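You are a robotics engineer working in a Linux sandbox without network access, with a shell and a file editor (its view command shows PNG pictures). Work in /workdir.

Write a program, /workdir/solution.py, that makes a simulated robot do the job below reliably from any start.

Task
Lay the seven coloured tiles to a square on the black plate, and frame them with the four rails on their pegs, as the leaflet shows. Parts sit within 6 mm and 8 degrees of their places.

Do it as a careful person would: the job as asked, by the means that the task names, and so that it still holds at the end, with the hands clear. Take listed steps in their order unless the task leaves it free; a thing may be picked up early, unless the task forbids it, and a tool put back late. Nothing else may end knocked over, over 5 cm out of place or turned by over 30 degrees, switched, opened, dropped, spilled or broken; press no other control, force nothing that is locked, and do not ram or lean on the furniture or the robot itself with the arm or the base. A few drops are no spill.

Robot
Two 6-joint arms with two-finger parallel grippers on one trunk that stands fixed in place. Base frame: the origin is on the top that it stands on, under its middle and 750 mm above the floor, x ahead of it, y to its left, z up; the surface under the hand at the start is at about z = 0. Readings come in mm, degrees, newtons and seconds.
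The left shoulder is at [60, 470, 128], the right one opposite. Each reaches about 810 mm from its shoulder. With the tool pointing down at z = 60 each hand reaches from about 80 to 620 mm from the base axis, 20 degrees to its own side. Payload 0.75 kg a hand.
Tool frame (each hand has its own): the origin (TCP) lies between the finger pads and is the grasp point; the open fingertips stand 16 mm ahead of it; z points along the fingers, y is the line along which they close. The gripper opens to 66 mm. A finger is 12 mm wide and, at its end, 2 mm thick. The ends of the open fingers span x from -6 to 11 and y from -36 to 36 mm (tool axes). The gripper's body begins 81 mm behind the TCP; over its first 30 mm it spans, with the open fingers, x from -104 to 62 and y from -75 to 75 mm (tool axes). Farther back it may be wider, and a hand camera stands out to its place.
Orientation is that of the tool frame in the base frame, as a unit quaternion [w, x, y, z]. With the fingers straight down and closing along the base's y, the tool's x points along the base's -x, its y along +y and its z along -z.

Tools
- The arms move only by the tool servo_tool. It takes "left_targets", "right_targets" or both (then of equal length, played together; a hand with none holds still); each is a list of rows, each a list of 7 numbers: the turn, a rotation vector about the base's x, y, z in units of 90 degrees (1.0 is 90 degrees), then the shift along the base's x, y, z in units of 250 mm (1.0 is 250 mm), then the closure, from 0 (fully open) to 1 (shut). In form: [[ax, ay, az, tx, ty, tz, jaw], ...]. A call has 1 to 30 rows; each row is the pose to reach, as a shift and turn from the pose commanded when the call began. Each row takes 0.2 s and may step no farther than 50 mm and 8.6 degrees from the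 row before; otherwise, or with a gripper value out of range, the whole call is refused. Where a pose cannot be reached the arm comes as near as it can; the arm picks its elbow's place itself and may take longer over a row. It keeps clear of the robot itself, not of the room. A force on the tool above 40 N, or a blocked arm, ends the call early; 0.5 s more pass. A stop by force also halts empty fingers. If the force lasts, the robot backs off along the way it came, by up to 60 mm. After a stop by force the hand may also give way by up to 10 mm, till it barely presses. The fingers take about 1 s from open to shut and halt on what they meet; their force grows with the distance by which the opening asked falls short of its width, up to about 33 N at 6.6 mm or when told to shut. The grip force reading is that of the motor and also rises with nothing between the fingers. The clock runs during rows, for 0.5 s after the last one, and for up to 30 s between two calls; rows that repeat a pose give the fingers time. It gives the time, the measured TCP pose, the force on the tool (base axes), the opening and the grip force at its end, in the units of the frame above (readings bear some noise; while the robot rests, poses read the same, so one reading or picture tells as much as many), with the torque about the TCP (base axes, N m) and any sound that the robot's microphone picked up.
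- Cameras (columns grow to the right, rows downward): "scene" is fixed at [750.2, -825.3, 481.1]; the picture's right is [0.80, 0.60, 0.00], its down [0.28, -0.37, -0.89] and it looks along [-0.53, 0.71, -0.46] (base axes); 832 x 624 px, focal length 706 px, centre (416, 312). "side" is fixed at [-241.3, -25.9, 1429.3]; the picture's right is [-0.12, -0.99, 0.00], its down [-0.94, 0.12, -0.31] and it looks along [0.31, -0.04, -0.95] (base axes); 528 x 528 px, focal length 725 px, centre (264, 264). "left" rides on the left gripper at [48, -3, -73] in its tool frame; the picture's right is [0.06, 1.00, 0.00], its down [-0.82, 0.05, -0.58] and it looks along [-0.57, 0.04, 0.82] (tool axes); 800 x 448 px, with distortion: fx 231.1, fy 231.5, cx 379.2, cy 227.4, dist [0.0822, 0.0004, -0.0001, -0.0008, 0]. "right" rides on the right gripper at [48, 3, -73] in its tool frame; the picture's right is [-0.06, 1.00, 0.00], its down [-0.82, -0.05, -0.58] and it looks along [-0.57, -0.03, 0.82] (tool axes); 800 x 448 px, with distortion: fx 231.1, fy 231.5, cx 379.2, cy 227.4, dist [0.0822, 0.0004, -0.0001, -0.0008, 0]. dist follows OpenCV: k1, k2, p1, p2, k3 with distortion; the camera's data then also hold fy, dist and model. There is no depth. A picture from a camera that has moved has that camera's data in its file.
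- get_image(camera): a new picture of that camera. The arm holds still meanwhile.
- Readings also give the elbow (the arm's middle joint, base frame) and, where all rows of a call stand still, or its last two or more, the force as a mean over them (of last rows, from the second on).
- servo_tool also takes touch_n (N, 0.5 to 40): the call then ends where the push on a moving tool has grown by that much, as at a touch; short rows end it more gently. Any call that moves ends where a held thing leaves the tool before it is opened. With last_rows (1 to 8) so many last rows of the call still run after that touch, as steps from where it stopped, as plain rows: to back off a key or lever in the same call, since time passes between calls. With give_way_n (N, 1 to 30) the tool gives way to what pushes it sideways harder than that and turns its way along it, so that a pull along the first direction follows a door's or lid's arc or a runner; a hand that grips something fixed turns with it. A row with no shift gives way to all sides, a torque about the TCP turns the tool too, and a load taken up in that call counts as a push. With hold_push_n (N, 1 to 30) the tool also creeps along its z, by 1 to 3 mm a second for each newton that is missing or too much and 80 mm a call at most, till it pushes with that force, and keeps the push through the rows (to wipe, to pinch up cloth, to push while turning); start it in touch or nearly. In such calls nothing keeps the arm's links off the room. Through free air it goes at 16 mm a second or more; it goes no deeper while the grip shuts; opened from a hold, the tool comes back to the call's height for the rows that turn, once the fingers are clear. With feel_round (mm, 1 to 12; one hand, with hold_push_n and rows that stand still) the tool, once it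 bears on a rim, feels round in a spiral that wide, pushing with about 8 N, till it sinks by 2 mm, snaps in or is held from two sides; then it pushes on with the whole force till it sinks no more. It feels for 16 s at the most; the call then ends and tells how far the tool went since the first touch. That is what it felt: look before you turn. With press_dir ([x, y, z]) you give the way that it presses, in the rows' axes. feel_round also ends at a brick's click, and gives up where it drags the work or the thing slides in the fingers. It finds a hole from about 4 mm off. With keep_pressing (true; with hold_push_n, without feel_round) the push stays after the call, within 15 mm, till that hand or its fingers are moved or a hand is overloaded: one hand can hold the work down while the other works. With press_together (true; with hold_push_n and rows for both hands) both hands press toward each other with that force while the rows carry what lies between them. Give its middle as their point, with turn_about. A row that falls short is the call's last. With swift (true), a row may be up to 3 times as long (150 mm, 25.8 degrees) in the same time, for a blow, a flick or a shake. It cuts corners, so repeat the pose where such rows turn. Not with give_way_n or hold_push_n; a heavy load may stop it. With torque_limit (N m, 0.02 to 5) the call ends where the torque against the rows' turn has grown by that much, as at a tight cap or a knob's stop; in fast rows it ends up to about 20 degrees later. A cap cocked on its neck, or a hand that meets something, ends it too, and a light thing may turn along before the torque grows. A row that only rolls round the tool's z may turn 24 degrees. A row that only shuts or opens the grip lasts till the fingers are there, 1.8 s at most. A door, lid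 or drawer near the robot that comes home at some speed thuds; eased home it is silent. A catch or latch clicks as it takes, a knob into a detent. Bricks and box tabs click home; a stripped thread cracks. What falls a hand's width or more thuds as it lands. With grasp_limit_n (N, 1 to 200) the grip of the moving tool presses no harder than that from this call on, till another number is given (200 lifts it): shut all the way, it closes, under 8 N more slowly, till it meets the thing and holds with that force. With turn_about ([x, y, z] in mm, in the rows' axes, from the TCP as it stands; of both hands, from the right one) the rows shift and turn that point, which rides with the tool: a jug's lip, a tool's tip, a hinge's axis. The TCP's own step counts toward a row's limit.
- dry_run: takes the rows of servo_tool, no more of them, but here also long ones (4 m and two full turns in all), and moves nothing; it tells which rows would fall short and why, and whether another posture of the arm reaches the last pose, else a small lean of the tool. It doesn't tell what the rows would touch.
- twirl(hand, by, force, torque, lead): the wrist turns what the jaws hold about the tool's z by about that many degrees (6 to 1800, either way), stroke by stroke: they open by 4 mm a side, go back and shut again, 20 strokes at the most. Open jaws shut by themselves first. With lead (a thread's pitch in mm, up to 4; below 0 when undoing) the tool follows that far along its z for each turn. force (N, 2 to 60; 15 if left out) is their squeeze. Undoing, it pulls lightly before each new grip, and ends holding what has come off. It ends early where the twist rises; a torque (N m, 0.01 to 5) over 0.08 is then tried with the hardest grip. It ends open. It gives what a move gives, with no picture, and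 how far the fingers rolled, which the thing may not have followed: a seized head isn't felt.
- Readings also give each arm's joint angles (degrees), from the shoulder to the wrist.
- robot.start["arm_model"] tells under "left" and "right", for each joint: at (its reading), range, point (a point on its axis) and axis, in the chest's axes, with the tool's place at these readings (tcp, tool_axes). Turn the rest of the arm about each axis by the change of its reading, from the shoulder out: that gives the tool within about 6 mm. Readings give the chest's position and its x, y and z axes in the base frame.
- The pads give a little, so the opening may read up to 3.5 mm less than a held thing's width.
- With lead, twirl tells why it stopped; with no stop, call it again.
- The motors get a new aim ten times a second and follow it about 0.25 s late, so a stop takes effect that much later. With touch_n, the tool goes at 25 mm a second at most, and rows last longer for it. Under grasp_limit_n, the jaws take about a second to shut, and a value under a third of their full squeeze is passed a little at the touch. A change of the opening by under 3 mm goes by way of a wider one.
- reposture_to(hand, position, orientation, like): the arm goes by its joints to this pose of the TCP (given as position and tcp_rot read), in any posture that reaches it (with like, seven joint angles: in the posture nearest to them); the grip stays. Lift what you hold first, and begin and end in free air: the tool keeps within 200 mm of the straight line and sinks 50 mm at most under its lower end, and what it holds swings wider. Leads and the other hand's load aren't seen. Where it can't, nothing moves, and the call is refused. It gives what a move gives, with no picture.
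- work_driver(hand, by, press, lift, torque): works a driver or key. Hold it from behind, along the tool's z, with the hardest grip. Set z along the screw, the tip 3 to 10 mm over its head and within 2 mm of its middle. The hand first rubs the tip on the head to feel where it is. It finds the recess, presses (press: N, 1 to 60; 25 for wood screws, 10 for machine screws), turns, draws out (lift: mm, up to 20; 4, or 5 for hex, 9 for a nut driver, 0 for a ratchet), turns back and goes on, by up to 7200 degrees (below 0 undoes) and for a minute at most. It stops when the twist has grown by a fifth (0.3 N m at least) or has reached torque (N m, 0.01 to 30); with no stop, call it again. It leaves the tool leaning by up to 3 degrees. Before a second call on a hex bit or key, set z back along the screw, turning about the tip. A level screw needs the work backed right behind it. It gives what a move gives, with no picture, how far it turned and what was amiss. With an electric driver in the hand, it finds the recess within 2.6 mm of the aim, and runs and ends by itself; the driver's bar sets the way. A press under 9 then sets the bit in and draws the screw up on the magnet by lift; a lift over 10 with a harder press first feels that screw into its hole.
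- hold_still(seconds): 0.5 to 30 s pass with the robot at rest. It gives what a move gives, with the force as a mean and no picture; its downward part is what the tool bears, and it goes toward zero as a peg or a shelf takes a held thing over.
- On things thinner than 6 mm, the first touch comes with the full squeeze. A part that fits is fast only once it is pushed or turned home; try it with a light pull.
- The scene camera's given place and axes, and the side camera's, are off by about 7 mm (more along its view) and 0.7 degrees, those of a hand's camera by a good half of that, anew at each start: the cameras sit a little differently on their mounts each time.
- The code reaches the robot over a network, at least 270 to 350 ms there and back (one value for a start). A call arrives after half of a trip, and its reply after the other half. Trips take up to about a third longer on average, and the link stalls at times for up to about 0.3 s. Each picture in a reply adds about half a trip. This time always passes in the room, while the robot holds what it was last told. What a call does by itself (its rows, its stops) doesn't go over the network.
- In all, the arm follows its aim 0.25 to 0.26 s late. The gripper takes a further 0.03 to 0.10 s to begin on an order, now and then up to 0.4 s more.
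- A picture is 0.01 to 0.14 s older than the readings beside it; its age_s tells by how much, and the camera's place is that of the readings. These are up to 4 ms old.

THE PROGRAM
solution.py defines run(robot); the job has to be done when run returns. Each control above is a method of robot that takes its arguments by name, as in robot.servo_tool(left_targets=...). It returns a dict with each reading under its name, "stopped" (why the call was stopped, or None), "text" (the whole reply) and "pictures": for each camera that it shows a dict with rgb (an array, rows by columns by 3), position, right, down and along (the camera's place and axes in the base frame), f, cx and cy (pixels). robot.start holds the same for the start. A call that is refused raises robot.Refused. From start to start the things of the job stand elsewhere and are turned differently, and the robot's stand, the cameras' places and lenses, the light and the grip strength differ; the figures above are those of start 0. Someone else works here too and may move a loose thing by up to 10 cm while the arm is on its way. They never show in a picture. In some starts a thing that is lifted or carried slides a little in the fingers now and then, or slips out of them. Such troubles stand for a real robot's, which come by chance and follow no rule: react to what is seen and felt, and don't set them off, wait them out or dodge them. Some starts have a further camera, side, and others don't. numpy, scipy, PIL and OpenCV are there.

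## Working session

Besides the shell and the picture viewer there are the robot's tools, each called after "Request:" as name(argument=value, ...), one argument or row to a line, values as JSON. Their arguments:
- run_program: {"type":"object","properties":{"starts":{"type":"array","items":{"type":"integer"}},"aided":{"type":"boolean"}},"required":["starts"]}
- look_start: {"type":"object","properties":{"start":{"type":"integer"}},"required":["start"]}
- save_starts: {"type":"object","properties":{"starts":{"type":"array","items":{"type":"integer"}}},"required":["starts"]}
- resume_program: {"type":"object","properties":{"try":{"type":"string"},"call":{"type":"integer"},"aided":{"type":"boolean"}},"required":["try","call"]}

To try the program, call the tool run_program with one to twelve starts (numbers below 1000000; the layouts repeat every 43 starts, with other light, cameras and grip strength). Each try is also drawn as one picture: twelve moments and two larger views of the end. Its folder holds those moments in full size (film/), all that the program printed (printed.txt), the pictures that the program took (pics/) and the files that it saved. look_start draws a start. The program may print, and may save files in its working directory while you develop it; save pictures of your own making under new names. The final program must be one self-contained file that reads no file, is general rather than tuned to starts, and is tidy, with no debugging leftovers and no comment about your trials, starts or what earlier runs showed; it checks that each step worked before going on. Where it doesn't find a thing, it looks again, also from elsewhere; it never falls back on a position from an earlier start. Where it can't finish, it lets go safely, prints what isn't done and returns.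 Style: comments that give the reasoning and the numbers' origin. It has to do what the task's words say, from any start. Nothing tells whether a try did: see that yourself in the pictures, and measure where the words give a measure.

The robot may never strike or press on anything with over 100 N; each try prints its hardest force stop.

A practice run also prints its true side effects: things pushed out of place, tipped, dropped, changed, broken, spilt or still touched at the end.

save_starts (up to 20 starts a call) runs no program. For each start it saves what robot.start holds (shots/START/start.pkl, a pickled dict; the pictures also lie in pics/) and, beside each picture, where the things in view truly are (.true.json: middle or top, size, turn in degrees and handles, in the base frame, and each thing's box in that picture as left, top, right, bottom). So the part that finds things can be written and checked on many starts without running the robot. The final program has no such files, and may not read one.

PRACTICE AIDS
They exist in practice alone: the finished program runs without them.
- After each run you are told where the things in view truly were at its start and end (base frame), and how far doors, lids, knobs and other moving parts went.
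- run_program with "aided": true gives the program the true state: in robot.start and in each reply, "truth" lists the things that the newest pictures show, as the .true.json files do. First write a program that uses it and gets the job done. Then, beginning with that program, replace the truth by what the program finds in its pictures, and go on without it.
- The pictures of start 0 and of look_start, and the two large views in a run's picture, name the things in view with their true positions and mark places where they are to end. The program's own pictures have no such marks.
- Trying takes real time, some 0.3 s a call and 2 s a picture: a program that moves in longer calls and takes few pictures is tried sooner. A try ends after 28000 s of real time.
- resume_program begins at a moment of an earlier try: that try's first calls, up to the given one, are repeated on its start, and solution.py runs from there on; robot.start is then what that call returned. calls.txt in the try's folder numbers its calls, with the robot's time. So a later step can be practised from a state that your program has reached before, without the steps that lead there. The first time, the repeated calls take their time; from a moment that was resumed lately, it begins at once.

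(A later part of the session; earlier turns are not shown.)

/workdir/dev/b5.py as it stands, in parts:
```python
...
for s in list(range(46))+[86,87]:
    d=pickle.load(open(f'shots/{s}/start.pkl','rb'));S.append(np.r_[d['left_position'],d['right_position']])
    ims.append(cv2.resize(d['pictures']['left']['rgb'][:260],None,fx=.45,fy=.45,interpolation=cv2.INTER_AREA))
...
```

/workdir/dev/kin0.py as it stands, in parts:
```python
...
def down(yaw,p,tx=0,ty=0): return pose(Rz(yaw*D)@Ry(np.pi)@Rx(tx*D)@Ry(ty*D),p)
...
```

```bash
mkdir -p /workdir/src && cd /workdir && cat > src/p1_geometry.py <<'E'
"""Lay the tangram on its plate and frame it, in the leaflet's order.

Units are mm and radians; a pose is a 4 x 4 matrix. The arms are soft and their
readings are off by degrees, so the program first calibrates each arm and its
hand camera against the fingers and the plate. It then measures every part from
close by, sets it down near its place and slides it home with the fingertips.
"""
import cv2
import numpy as np
from scipy.optimize import least_squares

DEG = np.pi / 180
inv, norm = np.linalg.inv, np.linalg.norm


class Trouble(Exception):
    """A step did not work out; the caller may look again and repeat it."""


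# ------------------------------------------------------------------ geometry

def pose(rotation=np.eye(3), position=(0, 0, 0)):
    T = np.eye(4)
    T[:3, :3], T[:3, 3] = rotation, position
    return T


def turn(vector):
    return cv2.Rodrigues(np.asarray(vector, float))[0]


def turn_of(R):
    """Rotation vector of R, exact also for tiny angles."""
    v = np.array([R[2, 1] - R[1, 2], R[0, 2] - R[2, 0], R[1, 0] - R[0, 1]]) / 2
    angle = np.arctan2(norm(v), (np.trace(R) - 1) / 2)
    return v / np.sinc(angle / np.pi) if angle < 3 else cv2.Rodrigues(np.array(R))[0].ravel()


def rot_y(a):
    c, s = np.cos(a), np.sin(a)
    return np.array([[c, 0, s], [0, 1, 0], [-s, 0, c]])


def rot_z(a):
    c, s = np.cos(a), np.sin(a)
    return np.array([[c, -s, 0], [s, c, 0], [0, 0, 1]])


def twist(six):
    return pose(turn(six[3:]), six[:3])


def twist_of(T):
    return np.r_[T[:3, 3], turn_of(T[:3, :3])]


def flat(x, y, yaw=0.0, z=0.0):
    return pose(rot_z(yaw), (x, y, z))


def moved(T, shift):
    return pose(T[:3, :3], T[:3, 3] + shift)


def raised(T, dz):
    return moved(T, (0, 0, dz))


def apply(T, points):
    return np.asarray(points) @ T[:3, :3].T + T[:3, 3]


def at_height(points, z):
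    points = np.asarray(points, float)
    return np.c_[points, np.full(len(points), z)]


def wrap(angle, period=2 * np.pi):
    return (angle + period / 2) % period - period / 2


def unit(v):
    return v / (norm(v, axis=-1, keepdims=True) + 1e-12)


def yaw_of(T):
    return np.arctan2(T[1, 0] - T[0, 1], T[0, 0] + T[1, 1])


def tilt_of(T):
    return np.arccos(min(1.0, abs(T[2, 2])))


def level(T):
    return flat(T[0, 3], T[1, 3], yaw_of(T), T[2, 3])


def box(x0, x1, y0, y1):
    return np.array([[x0, y0], [x1, y0], [x1, y1], [x0, y1]], float)


def normals(polygon):
    """Outward normals of a convex, anticlockwise polygon; side i starts at corner i."""
    sides = np.roll(polygon, -1, axis=0) - polygon
    return unit(np.c_[sides[:, 1], -sides[:, 0]])


def outside(points, polygon):
    """How far each point lies beyond the polygon's sides (below 0: inside)."""
    n = normals(polygon)
    return (points[..., :2] @ n.T - np.sum(polygon * n, axis=1)).max(axis=-1)


def gap_between(a, b):
    """Widest gap along any side's normal of two convex polygons (below 0: overlap)."""
    def one_way(p, q):
        n = normals(p)
        return ((q @ n.T).min(axis=0) - np.sum(p * n, axis=1)).max()
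    return max(one_way(a, b), one_way(b, a))


DOWN = pose(rot_y(np.pi))


def hand_pose(position, yaw, pitch=0.0, roll=0.0):
    """Fingers down, the camera looking toward yaw; pitch leans them that way too."""
    return pose(rot_z(yaw) @ rot_y(np.pi - pitch) @ turn((roll, 0, 0)), position)


# ---------------------------------------------------------------- kinematics
# Link sizes and joint ranges are those of robot.start["arm_model"].

UPPER_ARM = np.array([59.55, 0.0, 300.0])
FOREARM, WRIST_TO_TCP, TCP_TO_TIP = 300.0, 199.7, 16.0
JOINT_LOW = np.array([-170, -100, 24, -170, 8, -168]) * DEG     # elbow: 13 deg short of straight
JOINT_HIGH = np.array([170, 67, 172, 170, 123, 168]) * DEG


def forward(shoulder, q):
    R = rot_z(q[0]) @ rot_y(q[1])
    p = shoulder + R @ UPPER_ARM
    R = R @ rot_y(q[2])
    p = p + R[:, 2] * FOREARM
    R = R @ rot_z(q[3]) @ rot_y(q[4]) @ rot_z(q[5])
    return pose(R, p + R[:, 2] * WRIST_TO_TCP)


def inverse(shoulder, T):
    """Elbow-up joint angles for a TCP pose; out of reach, the arm comes out straight."""
    w = T[:3, 3] - T[:3, 2] * WRIST_TO_TCP - shoulder
    upper, crank = norm(UPPER_ARM), np.arctan2(UPPER_ARM[0], UPPER_ARM[2])
    bend = np.arccos(np.clip((w @ w - upper ** 2 - FOREARM ** 2) / (2 * upper * FOREARM), -1, 1))
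    lean = np.arctan2(norm(w[:2]), w[2]) - np.arctan2(FOREARM * np.sin(bend), upper + FOREARM * np.cos(bend))
    waist = np.arctan2(w[1], w[0])
    M = (rot_z(waist) @ rot_y(lean + bend)).T @ T[:3, :3]
    return np.array([waist, lean - crank, bend + crank, np.arctan2(M[1, 2], M[0, 2]),
                     np.arccos(np.clip(M[2, 2], -1, 1)), np.arctan2(M[2, 1], -M[2, 0])])
E
cat > src/p2_camera.py <<'E'


# ------------------------------------------------------------------ pictures
# The hand frame used throughout has the tool's axes, with its origin midway between
# the two fingertips' ends. Finger outline (x, y beyond the pad, z), measured in it:

TIP_HALF = 5.0
FINGER_EDGES = np.array([[[5.0, 1.6, 0], [12.0, 17.5, -35.6]],      # outer edge, camera side
                         [[5.0, 0, 0], [-5.0, 0, 0]],               # the tip's end
                         [[-5.0, 0, 0], [-25.1, 5.6, -55.6]]])      # inner edge, far side


def finger_edges(gap, side):
    return (FINGER_EDGES + (0, gap / 2, 0)) * (1, side, 1)


def tool_camera(side):
    """The hand camera in the TCP's frame, as the robot reckons it."""
    along = unit(np.array([-0.5744, 0.0345 * side, 0.8179]))
    right = np.array([0.0604 * side, 0.9982, 0.0])
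    right = unit(right - along * (right @ along))
    return pose(np.c_[right, np.cross(along, right), along], (47.5, -2.8 * side, -72.6))


class Shot:
    """A hand camera's picture, freed of distortion, with the arm's state at that moment."""

    def __init__(self, arm, picture, q):
        self.arm, self.q, self.gap = arm, q, arm.gap
        # The given centre counts from the picture's corner, OpenCV from the first pixel's middle.
        self.f, self.centre = picture["f"], np.array([picture["cx"], picture["cy"]]) - 0.5
        K = np.array([[self.f, 0, self.centre[0]], [0, self.f, self.centre[1]], [0, 0, 1]])
        lens = K.copy()
        lens[1, 1] = picture.get("fy", self.f)
        height, width = picture["rgb"].shape[:2]
        u, v = cv2.initUndistortRectifyMap(lens, np.array(picture.get("dist", np.zeros(5)), float),
                                           None, K, (width, height), cv2.CV_32FC1)
        self.rgb = cv2.remap(np.ascontiguousarray(picture["rgb"][..., :3], np.uint8), u, v, cv2.INTER_CUBIC)
        self.lit = ((u > 2) & (u < width - 3) & (v > 2) & (v < height - 3)).astype(np.uint8)
        self.update()

    def update(self):
        """Take the camera's place and the fingers' shadow from the arm's present calibration."""
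        self.hand = self.arm.hand_at(self.q)
        self.camera = self.hand @ self.arm.mount
        hidden = np.zeros_like(self.lit)
        for side in (-1, 1):
            e = self.pixels(apply(inv(self.arm.mount), finger_edges(self.gap, side)))
            # Past the measured edges the finger is taken as wide as the picture and as long.
            low = e[2, 0] + 6 * (e[2, 1] - e[2, 0])
            far = self.centre[0] + side * 2000
            outline = [e[0, 1], e[0, 0], e[1, 0], e[1, 1], low, (far, low[1]), (far, e[0, 1, 1])]
            cv2.fillPoly(hidden, [np.int32(outline)], 1)
        self.clear = self.lit & (1 - cv2.dilate(hidden, np.ones((7, 7), np.uint8)))

    def pixels(self, points):
        """Project points that are given in the camera's frame."""
        depth = points[..., 2:]
        return np.where(depth > 5, self.f * points[..., :2] / np.maximum(depth, 5) + self.centre, -999)

    def project(self, points):
        return self.pixels(apply(inv(self.camera), points))

    def colours(self, uv):
        uv = uv.astype(np.float32)
        return cv2.remap(self.rgb.astype(np.float32), uv, None, cv2.INTER_LINEAR)

    def sees(self, uv):
        u, v = np.rint(uv[..., 0]).astype(int), np.rint(uv[..., 1]).astype(int)
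        height, width = self.clear.shape
        return (self.clear[v.clip(0, height - 1), u.clip(0, width - 1)] > 0) & \
            (u >= 0) & (u < width) & (v >= 0) & (v < height)

    def planes(self, uv, n):
        """Normals of the planes through the lens and the image lines (point uv, normal n)."""
        return np.c_[n, -np.sum(n * (uv - self.centre), axis=1) / self.f]

    def trace(self, T, points, along, outward, reach, judge, masked=True):
        """Look for a body's edge across each of its points; T is the body in the camera's frame.

        judge(inner, outer) rates the colours on both sides of a candidate. Returns the
        indices of the points that found an edge, their planes, and how many were in view.
        """
        uv = self.pixels(apply(T, points))
        step = self.pixels(apply(T, points + 0.1 * along)) - uv
        n = unit(np.c_[step[:, 1], -step[:, 0]])
        n *= np.sign(np.sum(n * (self.pixels(apply(T, points + 0.1 * outward)) - uv), axis=1))[:, None]
        index = np.flatnonzero(self.sees(uv) if masked else uv[:, 0] > 0)
        if not len(index):
            return index, np.zeros((0, 3)), 0
        uv, n = uv[index], n[index]
        s = np.arange(-reach - 3, reach + 3.1, 0.5)
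        ray = uv[:, None] + s[:, None] * n[:, None]
        sideways = np.c_[n[:, 1], -n[:, 0]][:, None]
        profile = self.colours(np.vstack([ray - sideways, ray, ray + sideways]))
        profile = profile.reshape(3, len(uv), -1, 3).mean(axis=0)
        slope = norm(profile[:, 7:-3] - profile[:, 3:-7], axis=2)
        rating = judge(profile[:, :-10], profile[:, 10:])
        s, rows = s[5:-5], np.arange(len(uv))
        peak = (slope >= np.roll(slope, 1, axis=1)) & (slope >= np.roll(slope, -1, axis=1)) & (slope > 8)
        score = (np.sqrt(slope) * rating * peak / (1 + (s / (1.5 * reach)) ** 2))[:, 1:-1]
        best = score.argmax(axis=1) + 1
        a, b, c = (slope[rows, best + k] for k in (-1, 0, 1))
        found = uv + (s[best] + 0.25 * (a - c) / np.minimum(a - 2 * b + c, -1e-6))[:, None] * n
        good = (score.max(axis=1) > 0) & (rating[rows, best] > 0.3)
        if masked:
            good &= self.sees(found)
        return index[good], self.planes(found[good], n[good]), len(index)


def ramp(value, low, high):
    return np.clip((value - low) / (high - low), 0, 1)


def fit_pose(T, sightings, prior, sigma, scale):
    """Move the body pose T until its points lie in the planes in which they were seen.

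    A sighting is (shot, camera pose, body points, planes, weights). sigma says how far, in
    the body's axes, T may stray from the prior; scale is the miss in pixels that halves a
    point's say. Returns the pose, its information matrix and the misses in pixels.
    """
    for _ in range(5):
        rows, misses, weights = [np.zeros((0, 6))], [np.zeros(0)], [np.zeros(0)]
        for shot, camera, points, planes, weight in sightings:
            M = inv(camera) @ T
            seen = apply(M, points)
            gain = shot.f / np.maximum(seen[:, 2], 5)
            miss = np.sum(planes * seen, axis=1) * gain
            n = (planes * gain[:, None] - np.outer(miss * gain / shot.f, (0, 0, 1))) @ M[:3, :3]
            rows.append(np.c_[n, np.cross(points, n)])
            misses.append(miss)
            weights.append(weight / (1 + (miss / scale) ** 2))
        J, miss, w = np.vstack(rows), np.concatenate(misses), np.concatenate(weights)
        information = J.T @ (J * w[:, None]) / scale ** 2
        pull = J.T @ (w * miss) / scale ** 2 + twist_of(inv(prior) @ T) / sigma ** 2
        T = T @ twist(-np.linalg.solve(information + np.diag(sigma ** -2.0), pull))
    return T, information, miss


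def spread(xy, z, tilt, yaw):
    """Standard deviations of a pose, from mm and degrees."""
    return np.array([xy, xy, z, tilt * DEG, tilt * DEG, yaw * DEG])


def find_mount(shots, nominal):
    """The camera's pose in the hand frame, from the outlines of the dark fingers."""
    def judge(inner, outer):
        return ramp(outer.max(axis=-1) - inner.max(axis=-1), 25, 60) * (np.ptp(inner, axis=-1) < 45)

    T = prior = inv(nominal)
    for reach, scale in ((24, 8), (14, 4), (7, 2), (3, 0.7), (2, 0.4)):
        sightings, wanted = [], 0
        for shot in shots:
            for side in (-1, 1):
                outwards = ((1, 0, 0), (0, -side, 0), (0, -side, 0))
                for (a, b), last, outward in zip(finger_edges(shot.gap, side), (0.5, 0.85, 0.7), outwards):
                    points = a + np.linspace(0.15, last, 10)[:, None] * (b - a)
                    index, planes, count = shot.trace(T, points, unit(b - a), np.array(outward), reach, judge, False)
                    sightings.append((shot, np.eye(4), points[index], planes, np.ones(len(index))))
                    wanted += count
        T, _, miss = fit_pose(T, sightings, prior, spread(4, 5, 0.35, 0.35), scale)
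    if np.sum(abs(miss) < 1) < 0.4 * wanted:
        raise Trouble("the fingers are not where the hand camera should see them")
    return inv(T)
E
cat > src/p3_arm.py <<'E'


# ---------------------------------------------------------------------- arms

OPEN = 66.0
# Friction lets a joint rest up to this far from its command, to either side.
JOINT_PLAY = np.array([0.16, 0.85, 0.42, 0.2, 0.32, 0.28]) * DEG


class Arm:
    """One arm, driven in terms of the true pose of its fingertips."""

    def __init__(self, robot, name):
        self.robot, self.name = robot, name
        self.side = 1 if name == "left" else -1
        self.shoulder = np.array([60.0, 470.0 * self.side, 128.0])
        # The mean camera sits 5.6 mm farther from the tips than the data sheet has it.
        self.mount = flat(-2.0, 0, 0, -TCP_TO_TIP - 5.6) @ tool_camera(self.side)
        self.errors = np.zeros(15)      # 6 joint zeros, 3 of the foot's place, 6 of the tip's pose
        self.trim = np.eye(4)           # what is left over near the plate, in the base frame
        self.bias = np.zeros(6)         # joint angles behind the camera's pose, less those read
        self.read(robot.start)
        self.command = forward(self.shoulder, self.q)
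        self.jaw = 1 - min(self.gap / OPEN, 1.0)
        self.lag = np.array([-JOINT_PLAY, JOINT_PLAY])      # command less reading: going down, going up
        self.heading = np.zeros(6)                          # each joint's last direction

    def read(self, reply):
        angles = np.array(reply[self.name + "_joint angles"])[[0, 1, 3, 4, 5, 6]] * DEG
        self.q = angles * (-self.side, 1, 1, -self.side, 1, -self.side) + self.bias
        self.gap = reply[self.name + "_finger_gap"]
        self.force = np.array(reply[self.name + "_wrist_force"])

    def hand_at(self, q, errors=None):
        e, trim = (self.errors, self.trim) if errors is None else (errors, np.eye(4))
        return trim @ forward(self.shoulder + e[6:9], q + e[:6]) @ flat(2.0, 0, 0, TCP_TO_TIP) @ twist(e[9:])

    @property
    def hand(self):
        return self.hand_at(self.q)

    def joints_for(self, T):
        e = self.errors
        tcp = inv(self.trim) @ T @ inv(flat(2.0, 0, 0, TCP_TO_TIP) @ twist(e[9:]))
        return inverse(self.shoulder + e[6:9], tcp) - e[:6]

    def reaches(self, T, spare=0.0):
        """spare is extra elbow bend to keep in hand, for corrections."""
        q = self.joints_for(T)
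        return bool(np.all(q > JOINT_LOW + (0, 0, spare, 0, 0, 0)) and np.all(q < JOINT_HIGH))

    def rows(self, poses):
        return [[*map(float, turn_of(T[:3, :3] @ self.command[:3, :3].T) / (90 * DEG)),
                 *map(float, (T[:3, 3] - self.command[:3, 3]) / 250), float(self.jaw)] for T in poses]

    def send(self, aims, **options):
        """Command joint angles, cut into rows of a legal length. Returns why it stopped, if it did."""
        poses, last = [], self.command
        for q in aims:
            T = forward(self.shoulder, np.maximum(q, (-9, -9, 15 * DEG, -9, -9, -9)))
            shift, swing = T[:3, 3] - last[:3, 3], turn_of(T[:3, :3] @ last[:3, :3].T)
            count = int(max(norm(shift) / 49, norm(swing) / (8.4 * DEG))) + 1
            poses += [pose(turn(swing * k) @ last[:3, :3], last[:3, 3] + shift * k)
                      for k in np.arange(1, count + 1) / count]
            last = T
        for i in range(0, len(poses), 20):
            reply = self.robot.servo_tool(**{self.name + "_targets": self.rows(poses[i:i + 20])}, **options)
            self.command = poses[i:i + 20][-1]
            self.read(reply)
            if reply["stopped"]:
                self.command = forward(self.shoulder, self.q + self.lag.mean(axis=0))
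                return reply["stopped"]
        return None

    def follow(self, path, learn=True, **options):
        """Go through hand poses, leading each joint by the lag that it shows in its direction."""
        aims, start, q = [], self.q, self.q
        for T in path:
            q, before = self.joints_for(T), q
            self.heading = np.clip(self.heading + (q - before) / (0.04 * DEG), -1, 1)
            aims.append(q + self.lag[0] + (self.lag[1] - self.lag[0]) * (1 + self.heading) / 2)
        stopped = self.send(aims, **options)
        if learn and not stopped:
            # After a long way gravity has changed, which shifts both lags; after a short
            # one the miss tells about the lag in the direction just used.
            both = ramp(abs(q - start)[:3].max(), 2 * DEG, 8 * DEG)
            share = np.array([1 - self.heading, 1 + self.heading]) / 2
            self.lag = self.lag + (q - self.q) * np.maximum(share, both)
            play = np.clip((self.lag[1] - self.lag[0]) / 2, 0.3 * JOINT_PLAY, 1.5 * JOINT_PLAY)
            self.lag = np.sum(self.lag * share, axis=0) + np.array([-1 - self.heading, 1 - self.heading]) * play
        return stopped

    def line(self, A, B, step):
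        """Poses along the straight line from A to B, turning the way that the wrist can."""
        def split(T):
            yaw = yaw_of(T @ DOWN)
            w = T[:3, 3] - self.shoulder
            azimuth = np.arctan2(w[1], w[0])
            return np.r_[T[:3, 3], azimuth + wrap(yaw - azimuth),
                         turn_of((rot_z(yaw) @ DOWN[:3, :3]).T @ T[:3, :3])]
        a, b = split(A), split(B)
        count = int(max(norm((b - a)[:3]) / step, norm((b - a)[3:]) / (7 * DEG))) + 1
        return [pose(rot_z(v[3]) @ DOWN[:3, :3] @ turn(v[4:]), v[:3]) for v in np.linspace(a, b, count + 1)[1:]]

    def go(self, T, step=35.0, **options):
        return self.follow(self.line(self.hand, T, step), **options)

    def set_gap(self, gap, **options):
        self.jaw = float(np.clip(1 - gap / OPEN, 0, 1))
        self.send([inverse(self.shoulder, self.command)] * 2, **options)

    def look(self):
        picture = self.robot.get_image(camera=self.name)["pictures"][self.name]
        u, _, v = np.linalg.svd(np.array([picture["right"], picture["down"], picture["along"]]).T)
        q = inverse(self.shoulder, pose(u @ v, picture["position"]) @ inv(tool_camera(self.side)))
        # The picture's pose is finer than the joint readings (0.1 deg), but has its own zero.
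        self.bias = self.bias + 0.4 * (q - self.q)
        self.q = q
        return Shot(self, picture, q)
E
cat > src/p4_plate.py <<'E'


# ----------------------------------------------------------------- the plate
# Plate frame: origin under its middle, x away from the label, y to the left.

PLATE_HALF, PLATE_TOP = 100.0, 10.0
PEG_RADIUS, PEG_TOP = 4.0, 20.0
PEGS = np.array([(rot_z(k * np.pi / 2) @ (73.4, t, 0))[:2] for k in range(4) for t in (54.1, -35.9)])
PEG_GLINT = 17.8        # height of the middle of a peg's bright, bevelled head


class Grid:
    """Square cells on a level plane; rows run along x, columns along y."""

    def __init__(self, x0, x1, y0, y1, cell):
        self.origin, self.cell = np.array([x0, y0], float), cell
        self.points = np.stack(np.meshgrid(np.arange(x0, x1, cell), np.arange(y0, y1, cell), indexing="ij"), -1)
        self.shape = self.points.shape[:2]

    def view(self, shot, z):
        """The picture as it falls on the plane at height z, and where it shows that plane."""
        uv = shot.project(np.dstack([self.points, np.full(self.shape, z)]))
        return shot.colours(uv), shot.sees(uv)

    def mask(self, polygon):
        image = np.zeros(self.shape, np.uint8)
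        corners = np.int32(np.rint((polygon - self.origin)[:, ::-1] / self.cell * 16))
        return cv2.fillConvexPoly(image, corners, 1, shift=4) > 0

    def match(self, evidence, polygon, rim, yaws):
        """Best (score, x, y, yaw) of a shape with evidence of +1 inside and -1 on a rim round it."""
        size = int((norm(polygon, axis=1).max() + 2 * rim) / self.cell) + 1
        offsets = np.stack(np.mgrid[-size:size + 1, -size:size + 1], -1) * self.cell
        best = (-np.inf, 0, 0, 0)
        for yaw in yaws:
            beyond = outside(offsets, polygon @ rot_z(yaw)[:2, :2].T)
            inner, ring = beyond < 0, (beyond > 0.25 * rim) & (beyond < rim)
            kernel = np.float32(0.6 * inner / inner.sum() - 0.4 * ring / ring.sum())
            score = cv2.filter2D(np.float32(evidence), -1, kernel, borderType=cv2.BORDER_CONSTANT)
            i = np.unravel_index(score.argmax(), self.shape)
            best = max(best, (score[i], *self.points[i], yaw))
        return best


def plate_like(rgb):
    """Dark and without hue; the rails' board is bluer and lighter."""
    top = rgb.max(axis=-1)
    return ramp(top, 165, 140) * ramp(np.ptp(rgb, axis=-1) / (top + 15), 0.3, 0.22)


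def spot_plate(shots):
    """The plate's rough pose and how well it matches, from pictures of any part of it."""
    grid = Grid(80, 540, -300, 320, 5.0)
    votes, views = np.zeros(grid.shape), np.zeros(grid.shape)
    for shot in shots:
        rgb, seen = grid.view(shot, PLATE_TOP)
        votes += seen * (2 * plate_like(rgb) - 1)
        views += seen
    square = box(-PLATE_HALF, PLATE_HALF, -PLATE_HALF, PLATE_HALF)
    score, x, y, yaw = grid.match(votes / np.maximum(views, 1), square, 24, np.arange(-45, 45, 3) * DEG)
    return flat(x, y, yaw), score


def plate_edges(shot, T, reach):
    def judge(inner, outer):
        warmer = (outer - inner) @ (1.0, 0.5, -0.5)
        return ramp(warmer, 15, 50) * (np.ptp(inner, axis=-1) < 50)

    M = inv(shot.camera) @ T
    eye, parts = inv(M)[:3, 3], []
    for k in range(4):
        R = rot_z(k * np.pi / 2)
        t = np.arange(-94.0, 95, 4)
        t = t[abs(t) > (45 if k == 2 else -1)]          # the label lies along the near edge
        z = 0 if eye @ R[:, 0] > PLATE_HALF else PLATE_TOP
        points = np.c_[np.full(len(t), PLATE_HALF), t, np.full(len(t), z)] @ R.T
        index, planes, _ = shot.trace(M, points, R[:, 1], R[:, 0], reach, judge)
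        parts.append((shot, shot.camera, points[index], planes, np.full(len(index), 0.3)))
    return parts


def plate_pegs(shot, T, reach, bare):
    """Sightings of the pegs' heads: bright blobs of the expected size."""
    circle = PEG_RADIUS * np.array([rot_z(a)[:, 0] for a in np.arange(12) * 30 * DEG])
    points, planes = [], []
    for peg in at_height(PEGS[bare], PEG_GLINT):
        ring = shot.project(apply(T, peg + circle))
        if not shot.sees(ring).all():
            continue
        middle = ring.mean(axis=0)
        half = int(abs(ring - middle).max() + reach)
        red = cv2.getRectSubPix(shot.rgb, (2 * half + 1, 2 * half + 1), tuple(middle))[..., 0].astype(np.float32)
        ground = np.percentile(red, 35)
        bright = red[red > ground + 30]
        if len(bright) < 5:
            continue
        fine = cv2.resize(red, None, fx=4, fy=4)
        _, _, stats, centres = cv2.connectedComponentsWithStats(
            np.uint8(fine > 0.6 * ground + 0.4 * np.percentile(bright, 40)))
        area = 16 * cv2.contourArea(np.float32(ring))
        for (x, y, w, h, size), centre in zip(stats[1:], centres[1:]):
            if 0.5 < size / area < 1.7 and min(x, y) > 0 and max(x + w, y + h) < len(fine):
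                uv = shot.project(apply(T, peg)) + (centre + 0.5) / 4 - 0.5 - half
                points += [peg, peg]
                planes.append(shot.planes(np.array([uv, uv]), np.eye(2)))
                break
    return [(shot, shot.camera, np.array(points), np.vstack(planes), np.full(len(points), 2.0))] if points else []


def fit_plate(shot, prior, sigma, reaches, bare=slice(None)):
    """The plate's pose as this picture has it, that pose's information, and the number of good sightings."""
    T = prior
    for reach in reaches:
        sightings = plate_edges(shot, T, reach) + (plate_pegs(shot, T, reach + 3, bare) if reach < 7 else [])
        T, information, miss = fit_pose(T, sightings, prior, sigma, max(0.6, reach / 4))
    return T, information, int(np.sum(abs(miss) < 1))


def calibrate(arms, views, plate):
    """Fit the arms' errors and the plate's pose to views of it: (shot, plate in camera, information)."""
    # One sigma of each error, as far as the task's text gives them; and of a single reading.
    likely = np.r_[np.array([1.5, 0.5, 0.5, 3.5, 1.5, 3.5]) * DEG, 4, 4, 4, spread(2, 2, 0.3, 0.3)]
    jitter = np.diag(spread(0.6, 0.6, 0.15, 0.15) ** 2)
    roots = [np.linalg.cholesky(inv(inv(information + 1e-6 * np.eye(6)) + jitter)).T for _, _, information in views]

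    def misses(x):
        errors = dict(zip(arms, x[3:].reshape(len(arms), -1) * likely))
        place = plate @ flat(x[0], x[1], x[2] * DEG)
        parts = [root @ twist_of(inv(shot.arm.hand_at(shot.q, errors[shot.arm]) @ shot.arm.mount @ seen) @ place)
                 for (shot, seen, _), root in zip(views, roots)]
        return np.concatenate(parts + [x[3:]])

    x = np.concatenate([np.zeros(3)] + [arm.errors / likely for arm in arms])
    x = least_squares(misses, x, loss="soft_l1", f_scale=2.0, max_nfev=20).x
    for arm, errors in zip(arms, x[3:].reshape(len(arms), -1) * likely):
        arm.errors, arm.trim = errors, np.eye(4)
    return plate @ flat(x[0], x[1], x[2] * DEG), misses(x)[:6 * len(views)].reshape(-1, 6)
E
cat > dev/rec.py <<'E'


# ---- development only: record every reply
import pickle, time, traceback
class Recorder:
    def __init__(s, robot):
        s._r = robot; s.start = robot.start; s.Refused = robot.Refused; s.log = [('start', {}, robot.start)]
    def __getattr__(s, name):
        f = getattr(s._r, name)
        def call(**k):
            r = f(**k)
            keep = {a: b for a, b in r.items() if a != 'text' or name == 'dry_run' or r.get('stopped')}
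            if name == 'get_image':
                p = dict(r['pictures'][k['camera']]); p['png'] = cv2.imencode('.png', p.pop('rgb'), [cv2.IMWRITE_PNG_COMPRESSION, 1])[1]
                keep['pictures'] = {k['camera']: p}
            s.log.append((name, k, keep))
            return r
        return call
NOTES = []
def note(*a):
    NOTES.append(f'[{len(REC.log) - 1}] ' + ' '.join(str(np.round(x, 2)) if isinstance(x, (float, np.ndarray)) else str(x) for x in a))
KEEP = {}
_run = run
def run(robot):
    global REC
    np.set_printoptions(precision=2, suppress=True, linewidth=200)
    REC = Recorder(robot); t = time.time(); c = time.process_time()
    try:
        _run(REC)
    except Exception:
        note(traceback.format_exc()); print('CRASH', traceback.format_exc()[-300:])
    finally:
        note('real', time.time() - t, 'cpu', time.process_time() - c)
        pickle.dump(REC.log, open('log.pkl', 'wb')); open('notes.txt', 'w').write('\n'.join(NOTES) + '\n')
        pickle.dump(KEEP, open('keep.pkl', 'wb'))
E
cat > dev/x1.py <<'E'

def view_pose(target, yaw, pitch, roll, distance):
    T = hand_pose((0, 0, 0), yaw, pitch, roll)
    return moved(T, target - apply(T, (45.0, 0, -94) + distance * np.array([-0.17, 0, 0.985])))

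def run(robot):
    arms = [Arm(robot, n) for n in ("left", "right")]
    park = lambda a: hand_pose((270, 440 * a.side, 210), -45 * DEG * a.side)
    for a in arms: a.go(park(a))
    survey = {}
    for a in arms:
        s = a.side
        shots = []
        for y, pitch in ((480, 0), (360, 0), (240, 0), (120, 0), (100, 24)):
            a.go(hand_pose((290, y * s, 205 - pitch * 1.2), -90 * DEG * s, pitch * DEG)); shots.append(a.look())
        a.go(hand_pose((200, 260 * s, 160), -90 * DEG * s, -20 * DEG)); a.set_gap(16); extra = [a.look()]; a.set_gap(OPEN)
        m0 = a.mount; a.mount = find_mount(shots + extra, a.mount); note(a.name, 'mount', twist_of(a.mount @ inv(m0)) / [1, 1, 1, DEG, DEG, DEG])
        for sh in shots: sh.update()
        survey[a] = shots; a.go(park(a))
    plate, score = spot_plate(survey[arms[0]][2:] + survey[arms[1]][2:]); note('plate', plate[:2, 3], yaw_of(plate) / DEG, float(score))
    views = []
    for a in arms:
        s = a.side
        w = plate[:3, 3] - a.shoulder; az = np.arctan2(w[1], w[0])
        for yaw, pitch, roll, dist in ((0, 15, 0, 290), (55, 10, 20, 260), (-55, 10, -20, 260), (0, 32, 0, 250), (100, -10, 25, 230), (-100, -10, -25, 230), (25, 10, 0, 190), (-25, 10, 0, 190)):
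            T = view_pose(plate[:3, 3], az + yaw * DEG, pitch * DEG, roll * DEG, dist)
            k = 0
            while not a.reaches(T, 10 * DEG) or T[0, 3] > plate[0, 3] + 10:
                T = moved(T, -5 * unit(w * (1, 1, 0))); k += 1
                if k > 40: break
            if k > 40: note('skip', yaw); continue
            r = a.go(T); sh = a.look()
            known = sum(v[0].arm is a for v in views) >= 2
            guess = plate if known else spot_plate([sh])[0]
            P, info, n = fit_plate(sh, guess, spread(15, 15, 5, 5), (10, 6, 3, 2) if known else (24, 14, 8, 5, 3, 2))
            note(a.name, yaw, k, r, 'miss', a.hand[:3, 3] - T[:3, 3], 'n', n, twist_of(inv(plate) @ P) / [1, 1, 1, DEG, DEG, DEG])
            if n > 50:
                views.append((sh, inv(sh.camera) @ P, info))
                plate, res = calibrate(arms, views, plate)
        a.go(park(a))
    note('plate', plate[:2, 3], yaw_of(plate) / DEG, 'res', np.sqrt((res ** 2).mean(0)))
    for a in arms: note(a.name, a.errors / np.r_[[DEG] * 6, [1] * 6, [DEG] * 3], 'lag', a.lag.ravel() / DEG)
    KEEP.update(plate=plate, errors=[a.errors for a in arms], mounts=[a.mount for a in arms], arms=[{k: v for k, v in a.__dict__.items() if k != 'robot'} for a in arms])
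E
cat > build.sh <<'E'
#!/bin/bash
# usage: build.sh [experiment file]  -> dev build; build.sh final -> clean build
cd /workdir
if [ "$1" = final ]; then cat src/p*.py | grep -v '^ *note(' > solution.py; else cat src/p*.py $1 dev/rec.py > solution.py; fi
cat src/p*.py > dev/lib.py; printf '\ndef note(*a): print(*[np.round(x,2) if isinstance(x,(float,np.ndarray)) else x for x in a])\n' >> dev/lib.py
python3 -m py_compile solution.py
E
chmod +x build.sh; ./build.sh dev/x1.py; python3 - <<'E'
import sys; sys.path.insert(0,'dev')
from lib import *
import kin0
print(np.round(hand_pose((0,0,0),0,20*DEG),2)); print(np.round(kin0.down(0,[0,0,0],0,20),2))
E
```

```text
[[-0.94  0.    0.34  0.  ]
 [ 0.    1.    0.    0.  ]
 [-0.34  0.   -0.94  0.  ]
 [ 0.    0.    0.    1.  ]]
[[-0.94  0.   -0.34  0.  ]
 [ 0.    1.    0.    0.  ]
 [ 0.34  0.   -0.94  0.  ]
 [ 0.    0.    0.    1.  ]]
```

Request:
run_program(
  starts=[10],
  aided=true,
)

```text
start 10: the program ran to its end; ended at 131 s after 68 calls; force stops 0; side effects: none; picture: runs/011_start10/film.png
truly, at the start (base frame, mm): frame rail middle [151.0, -143.0, 6.0], turned 78.0 degrees; frame rail middle [352.0, -246.0, 16.0], turned -88.0 degrees; frame rail middle [402.0, -244.0, 16.0], turned -88.0 degrees; frame rail middle [452.0, -242.0, 16.0], turned -88.0 degrees; large triangle tile middle [138.0, 219.0, 3.0], turned 84.0 degrees; large triangle tile middle [432.0, 248.0, 3.0], turned -96.0 degrees; small triangle tile middle [169.0, -18.0, 3.0], turned 45.0 degrees; small triangle tile middle [299.0, 280.0, 3.0], turned 96.0 degrees; parallelogram tile middle [197.0, -279.0, 3.0], turned 90.0 degrees; medium triangle tile middle [352.0, 145.0, 3.0], turned -111.0 degrees; square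 tile middle [188.0, 115.0, 3.0], turned -9.0 degrees; frame plate middle [330.0, -25.0, 11.0], turned -90.0 degrees; rail board middle [377.0, -245.0, 5.0], turned -88.0 degrees; tangram leaflet middle [602.0, -39.0, 133.0], turned -92.0 degrees; colour reader middle [300.0, -475.0, 14.0], turned -90.0 degrees; wooden cube middle [415.0, 375.0, 15.0], turned -78.0 degrees
truly, at the end (base frame, mm): frame rail middle [151.0, -143.0, 6.0], turned 78.0 degrees; frame rail middle [352.0, -246.0, 16.0], turned -88.0 degrees; frame rail middle [402.0, -244.0, 16.0], turned -88.0 degrees; frame rail middle [452.0, -242.0, 16.0], turned -88.0 degrees; large triangle tile middle [138.0, 219.0, 3.0], turned 84.0 degrees; large triangle tile middle [432.0, 248.0, 3.0], turned -96.0 degrees; small triangle tile middle [169.0, -18.0, 3.0], turned 45.0 degrees; small triangle tile middle [299.0, 280.0, 3.0], turned 96.0 degrees; parallelogram tile middle [197.0, -279.0, 3.0], turned 90.0 degrees; medium triangle tile middle [352.0, 145.0, 3.0], turned -111.0 degrees; square tile middle [188.0, 115.0, 3.0], turned -9.0 degrees; read button middle [266.0, -517.0, 34.0], slid to -0.0 (shut 0.0, open 3.0); colour reader middle [300.0, -475.0, 14.0], turned -90.0 degrees; colour reader switch middle [335.0, -517.0, 33.0], turned to -12.0 degrees (shut -12.0, open 12.0); tangram tray middle [275.0, 425.0, 5.0], turned -90.0 degrees; wooden cube middle [395.0, 515.0, 15.0], turned -55.0 degrees
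truly, parts that move: read button slides from 0 (shut) to 3 (open) mm: -0 at the start, -0 to -0 on the way, -0 at the end; colour reader switch turns from -12 (shut) to 12 (open) degrees: -12 at the start, -12 to -12 on the way, -12 at the end; turntable switch turns from -12 (shut) to 12 (open) degrees: -12 at the start, -12 to -12 on the way, -12 at the end
```

```bash
cd /workdir && cat runs/011_start10/notes.txt; cat > dev/u.py <<'E'
import sys,pickle,glob; sys.path.insert(0,'dev')
from lib import *
np.set_printoptions(precision=2,suppress=True,linewidth=200)
def log(run): return pickle.load(open(f'runs/{run}/log.pkl','rb'))
def pic(e):
    p=dict(list(e[2]['pictures'].values())[0]);p['rgb']=cv2.imdecode(p['png'],1);return p
def sheet(ims,cols,scale=1,name='v/a.png'):
    ims=[cv2.resize(np.uint8(np.clip(i,0,255)),None,fx=scale,fy=scale,interpolation=cv2.INTER_AREA if scale<1 else cv2.INTER_CUBIC) for i in ims]
    while len(ims)%cols: ims.append(ims[0]*0)
    cv2.imwrite(name,np.vstack([np.hstack(ims[i:i+cols]) for i in range(0,len(ims),cols)])[:,:,::-1])
E
python3 - <<'E'
import sys; sys.path.insert(0,'dev')
from u import *
L=log('011_start10');P=[pic(e)['rgb'] for e in L if e[0]=='get_image']
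sheet(P[:20],4,.45)
E
```

```text
[16] left mount [ 3.65 -1.75  4.23 -0.24  0.08 -0.12]
[31] right mount [-0.29  0.73  7.04  0.57  0.08  0.13]
[32] plate [330. -20.] 0.0 0.73
[34] left 0 0 None miss [ -5.42  -1.15 -10.83] n 148 [-3.22  5.3  -1.4   0.91  2.35  4.03]
[36] left 55 0 None miss [ 1.52 -1.1   1.92] n 137 [-0.75  0.5   0.47  0.28  0.85 -0.22]
[38] left -55 0 None miss [-0.47  1.28 -1.58] n 140 [-0.18 -0.27 -0.45 -0.25 -0.09 -0.04]
[40] left 0 0 None miss [-3.37  1.17  3.21] n 137 [-0.36 -0.01  0.17 -0.08  0.28 -0.11]
[42] left 100 0 None miss [ 1.57  1.25 -2.29] n 139 [ 0.32  0.39 -0.3   0.02 -0.38 -0.08]
[45] left -100 0 None miss [ 0.16  1.21 -1.16] n 102 [-0.18  0.65  0.59  0.25  0.31 -0.03]
[47] left 25 0 None miss [ 1.06 -2.63 -9.24] n 124 [-0.12 -0.58  0.08  0.2  -0.12  0.07]
[49] left -25 0 None miss [0.76 0.92 2.56] n 83 [-0.29 -0.16  0.46  0.13 -0.31  0.  ]
[52] right 0 0 None miss [ -4.38  -0.06 -10.58] n 144 [ -5.76 -10.58   0.91  -1.49  -0.54  -1.36]
[54] right 55 0 None miss [2.81 1.56 3.86] n 125 [-0.7  -0.61 -0.94  0.24  0.11  0.04]
[56] right -55 0 None miss [-0.86 -1.51 -0.77] n 132 [-0.62 -1.37 -0.28 -0.15  0.04 -0.04]
[58] right 0 0 None miss [-1.09  0.64  2.35] n 146 [ 0.32  0.05  0.17  0.05  0.09 -0.01]
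[60] right 100 0 None miss [ 0.83 -0.17 -1.73] n 111 [-0.5  -0.46 -0.07  0.05  0.06 -0.03]
[63] right -100 0 None miss [ 0.27 -2.15 -1.56] n 136 [-0.17  0.02 -0.27 -0.04 -0.23  0.07]
[65] right 25 0 None miss [-2.23 -1.39 -8.27] n 77 [-0.4   0.17  1.21 -0.39 -0.29 -0.3 ]
[67] right -25 0 None miss [0.68 0.47 1.  ] n 118 [ 0.12 -0.17 -0.34 -0.09 -0.    0.06]
[68] plate [331.69 -25.12] -0.12 res [0.32 0.31 0.44 0.44 0.56 0.35]
[68] left [-0.73  0.05 -0.16  1.05 -1.71  3.39 -0.38  0.52 -2.1   1.24  0.43  0.83  0.2  -0.1   0.02] lag [-1.35 -0.6   1.2   1.42 -1.63 -1.42 -1.25  0.57  1.45  1.54 -1.44 -1.25]
[68] right [-0.16  0.23 -0.25  1.09 -0.98 -0.74  0.38 -0.52 -1.2   1.11 -0.32  0.42 -0.19  0.09 -0.01] lag [ 0.78 -0.08 -0.2  -1.06 -1.65  0.38  0.93  1.71  0.69 -0.94 -0.84  0.59]
[68] real 201.2 cpu 4.79
```

View /workdir/v/a.png

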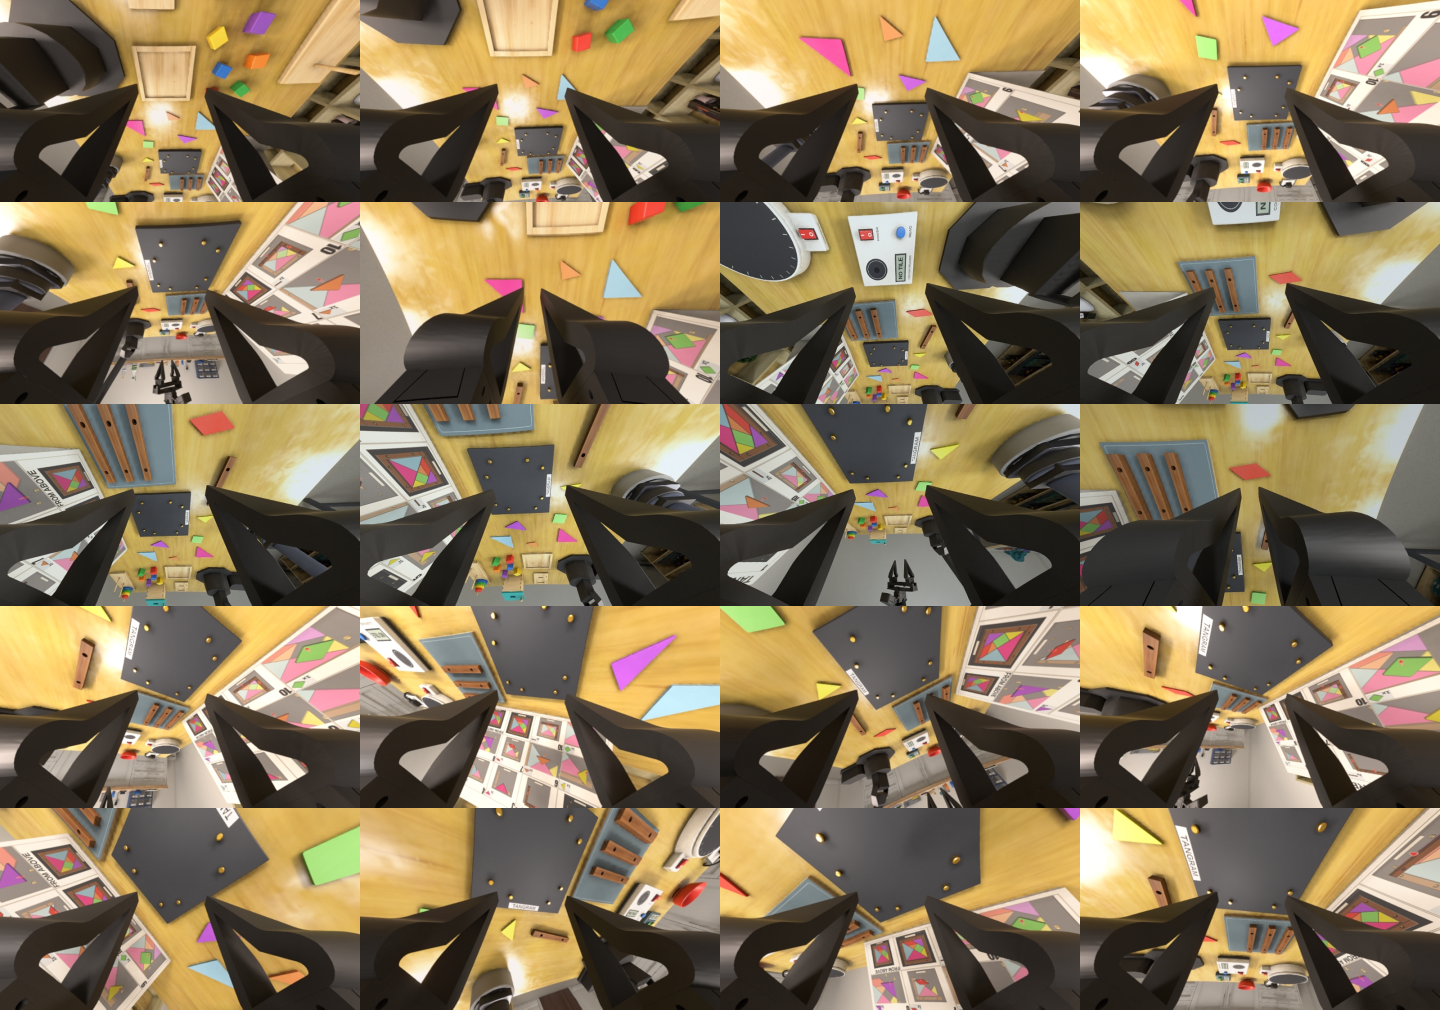

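```bash
cd /workdir && cat > dev/b7.py <<'E'
from u import *
import json
out=[]
for s in list(range(46))+[86,87]:
    d=pickle.load(open(f'shots/{s}/start.pkl','rb'))
    allt={}
    for cam in d['pictures']:
        for t in json.load(open(f'shots/{s}/pics/000_{cam}.true.json'))['things']: allt.setdefault(t['name'],[]); c=tuple(t.get('centre',())); c in allt[t['name']] or allt[t['name']].append(c)
    for cam in ('left','right','side'):
        if cam not in d['pictures']: continue
        im=d['pictures'][cam]['rgb'].astype(np.float32)
        hsv=cv2.cvtColor(im/255,cv2.COLOR_RGB2HSV);m=(hsv[...,0]>28)&(hsv[...,0]<62)&(hsv[...,1]>.33)&(hsv[...,2]>.35)
        tab=np.median(im[m],0)
        for t in json.load(open(f'shots/{s}/pics/000_{cam}.true.json'))['things']:
            n=t['name']
            if not ('tile' in n or n in('frame rail','rail board','frame plate')): continue
            l,tp,r,b=t['box']
            if l<4 or tp<4 or r>im.shape[1]-4 or b>(175 if cam!='side' else 520) or (r-l)*(b-tp)<150: continue
            if n.startswith('large') or n.startswith('small'):
                if len(allt[n])!=2: continue
                n={'l':['pink','blue'],'s':['yellow','orange']}[n[0]][allt[n].index(tuple(t['centre']))]
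            w=im[tp-3:b+4,l-3:r+4];X=w.reshape(-1,3)
            _,lab,ce=cv2.kmeans(X,3,None,(3,20,.5),3,cv2.KMEANS_PP_CENTERS);lab=lab.reshape(w.shape[:2])
            bd=np.r_[lab[0],lab[-1],lab[:,0],lab[:,-1]]
            k=np.argmax([(lab==k).mean()-2*(bd==k).mean() for k in range(3)])
            dt=cv2.distanceTransform(np.uint8(lab==k),cv2.DIST_L2,3);c=np.median(w[dt>=.6*dt.max()],0)
            out.append((n,s,cam,c,tab))
pickle.dump(out,open('dev/col.pkl','wb'))
def hsv(c): return cv2.cvtColor(np.float32(c)[None]/255,cv2.COLOR_RGB2HSV)[0]
P=lambda a:np.percentile(a,[5,25,50,75,95],axis=0).T.round(2).tolist()
T=np.array([o[4] for o in out]);print('table',P(T),P(hsv(T)))
ref=np.median(T,0)
for n in sorted({o[0] for o in out}):
    C=np.array([o[3] for o in out if o[0]==n]);T=np.array([o[4] for o in out if o[0]==n]);N=C/T*ref
    H=hsv(N);
    if 'para' in n or 'rail' in n: H[:,0]=(H[:,0]+180)%360-180
    print(n,len(C),'norm',np.median(N,0).round(),'H',P(H[:,0].astype(int)),'S',P(H[:,1].astype(float)),'V',P(H[:,2].astype(float)))
E
python3 dev/b7.py
```

```text
Traceback (most recent call last):
  File "/workdir/dev/b7.py", line 17, in <module>
    l,tp,r,b=t['box']
             ~^^^^^^^
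KeyError: 'box'
```

```bash
cd /workdir && sed -i "s/            l,tp,r,b=t\['box'\]/            if 'box' not in t: continue\n            l,tp,r,b=t['box']/" dev/b7.py && python3 dev/b7.py
```

```text
table [[159.0, 185.0, 196.5, 208.0, 235.0], [147.0, 156.0, 167.0, 177.0, 206.0], [78.0, 86.0, 91.0, 99.0, 115.0]] [[38.82, 42.31, 43.64, 45.0, 50.31], [0.46, 0.51, 0.52, 0.55, 0.58], [0.62, 0.73, 0.77, 0.82, 0.92]]
blue 52 norm [159. 201. 220.] H [173.2, 195.75, 199.0, 201.0, 203.0] S [0.18, 0.26, 0.28, 0.29, 0.31] V [0.79, 0.83, 0.86, 0.9, 0.98]
frame plate 41 norm [62. 63. 66.] H [36.0, 215.0, 221.0, 230.0, 238.0] S [0.02, 0.05, 0.06, 0.07, 0.09] V [0.22, 0.25, 0.26, 0.27, 0.28]
frame rail 265 norm [137.  95.  64.] H [-161.8, 24.0, 25.0, 28.0, 43.0] S [0.07, 0.49, 0.53, 0.56, 0.59] V [0.21, 0.44, 0.54, 0.57, 0.66]
medium triangle tile 73 norm [195. 102. 224.] H [280.6, 283.0, 284.0, 287.0, 295.0] S [0.48, 0.53, 0.55, 0.56, 0.57] V [0.78, 0.84, 0.88, 0.92, 0.95]
orange 57 norm [225. 150.  90.] H [25.0, 26.0, 26.0, 38.0, 119.6] S [0.26, 0.56, 0.6, 0.62, 0.69] V [0.45, 0.67, 0.89, 0.93, 0.97]
parallelogram tile 50 norm [234.  84.  67.] H [4.0, 5.0, 6.0, 6.0, 6.55] S [0.56, 0.66, 0.72, 0.74, 0.75] V [0.84, 0.89, 0.92, 0.95, 0.98]
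pink 48 norm [235.  79. 164.] H [323.35, 327.0, 327.0, 328.0, 329.0] S [0.59, 0.64, 0.66, 0.68, 0.7] V [0.83, 0.89, 0.92, 0.96, 0.98]
rail board 37 norm [108. 125. 130.] H [-169.2, -163.0, -161.0, -159.0, -15.8] S [0.01, 0.15, 0.17, 0.19, 0.2] V [0.35, 0.47, 0.51, 0.54, 0.56]
square tile 54 norm [160. 227. 128.] H [94.0, 100.0, 101.0, 101.0, 102.35] S [0.37, 0.43, 0.43, 0.45, 0.47] V [0.81, 0.86, 0.89, 0.91, 0.93]
yellow 51 norm [234. 227.  61.] H [56.0, 56.0, 57.0, 58.0, 60.0] S [0.62, 0.7, 0.75, 0.77, 0.78] V [0.83, 0.89, 0.92, 0.94, 0.98]
```

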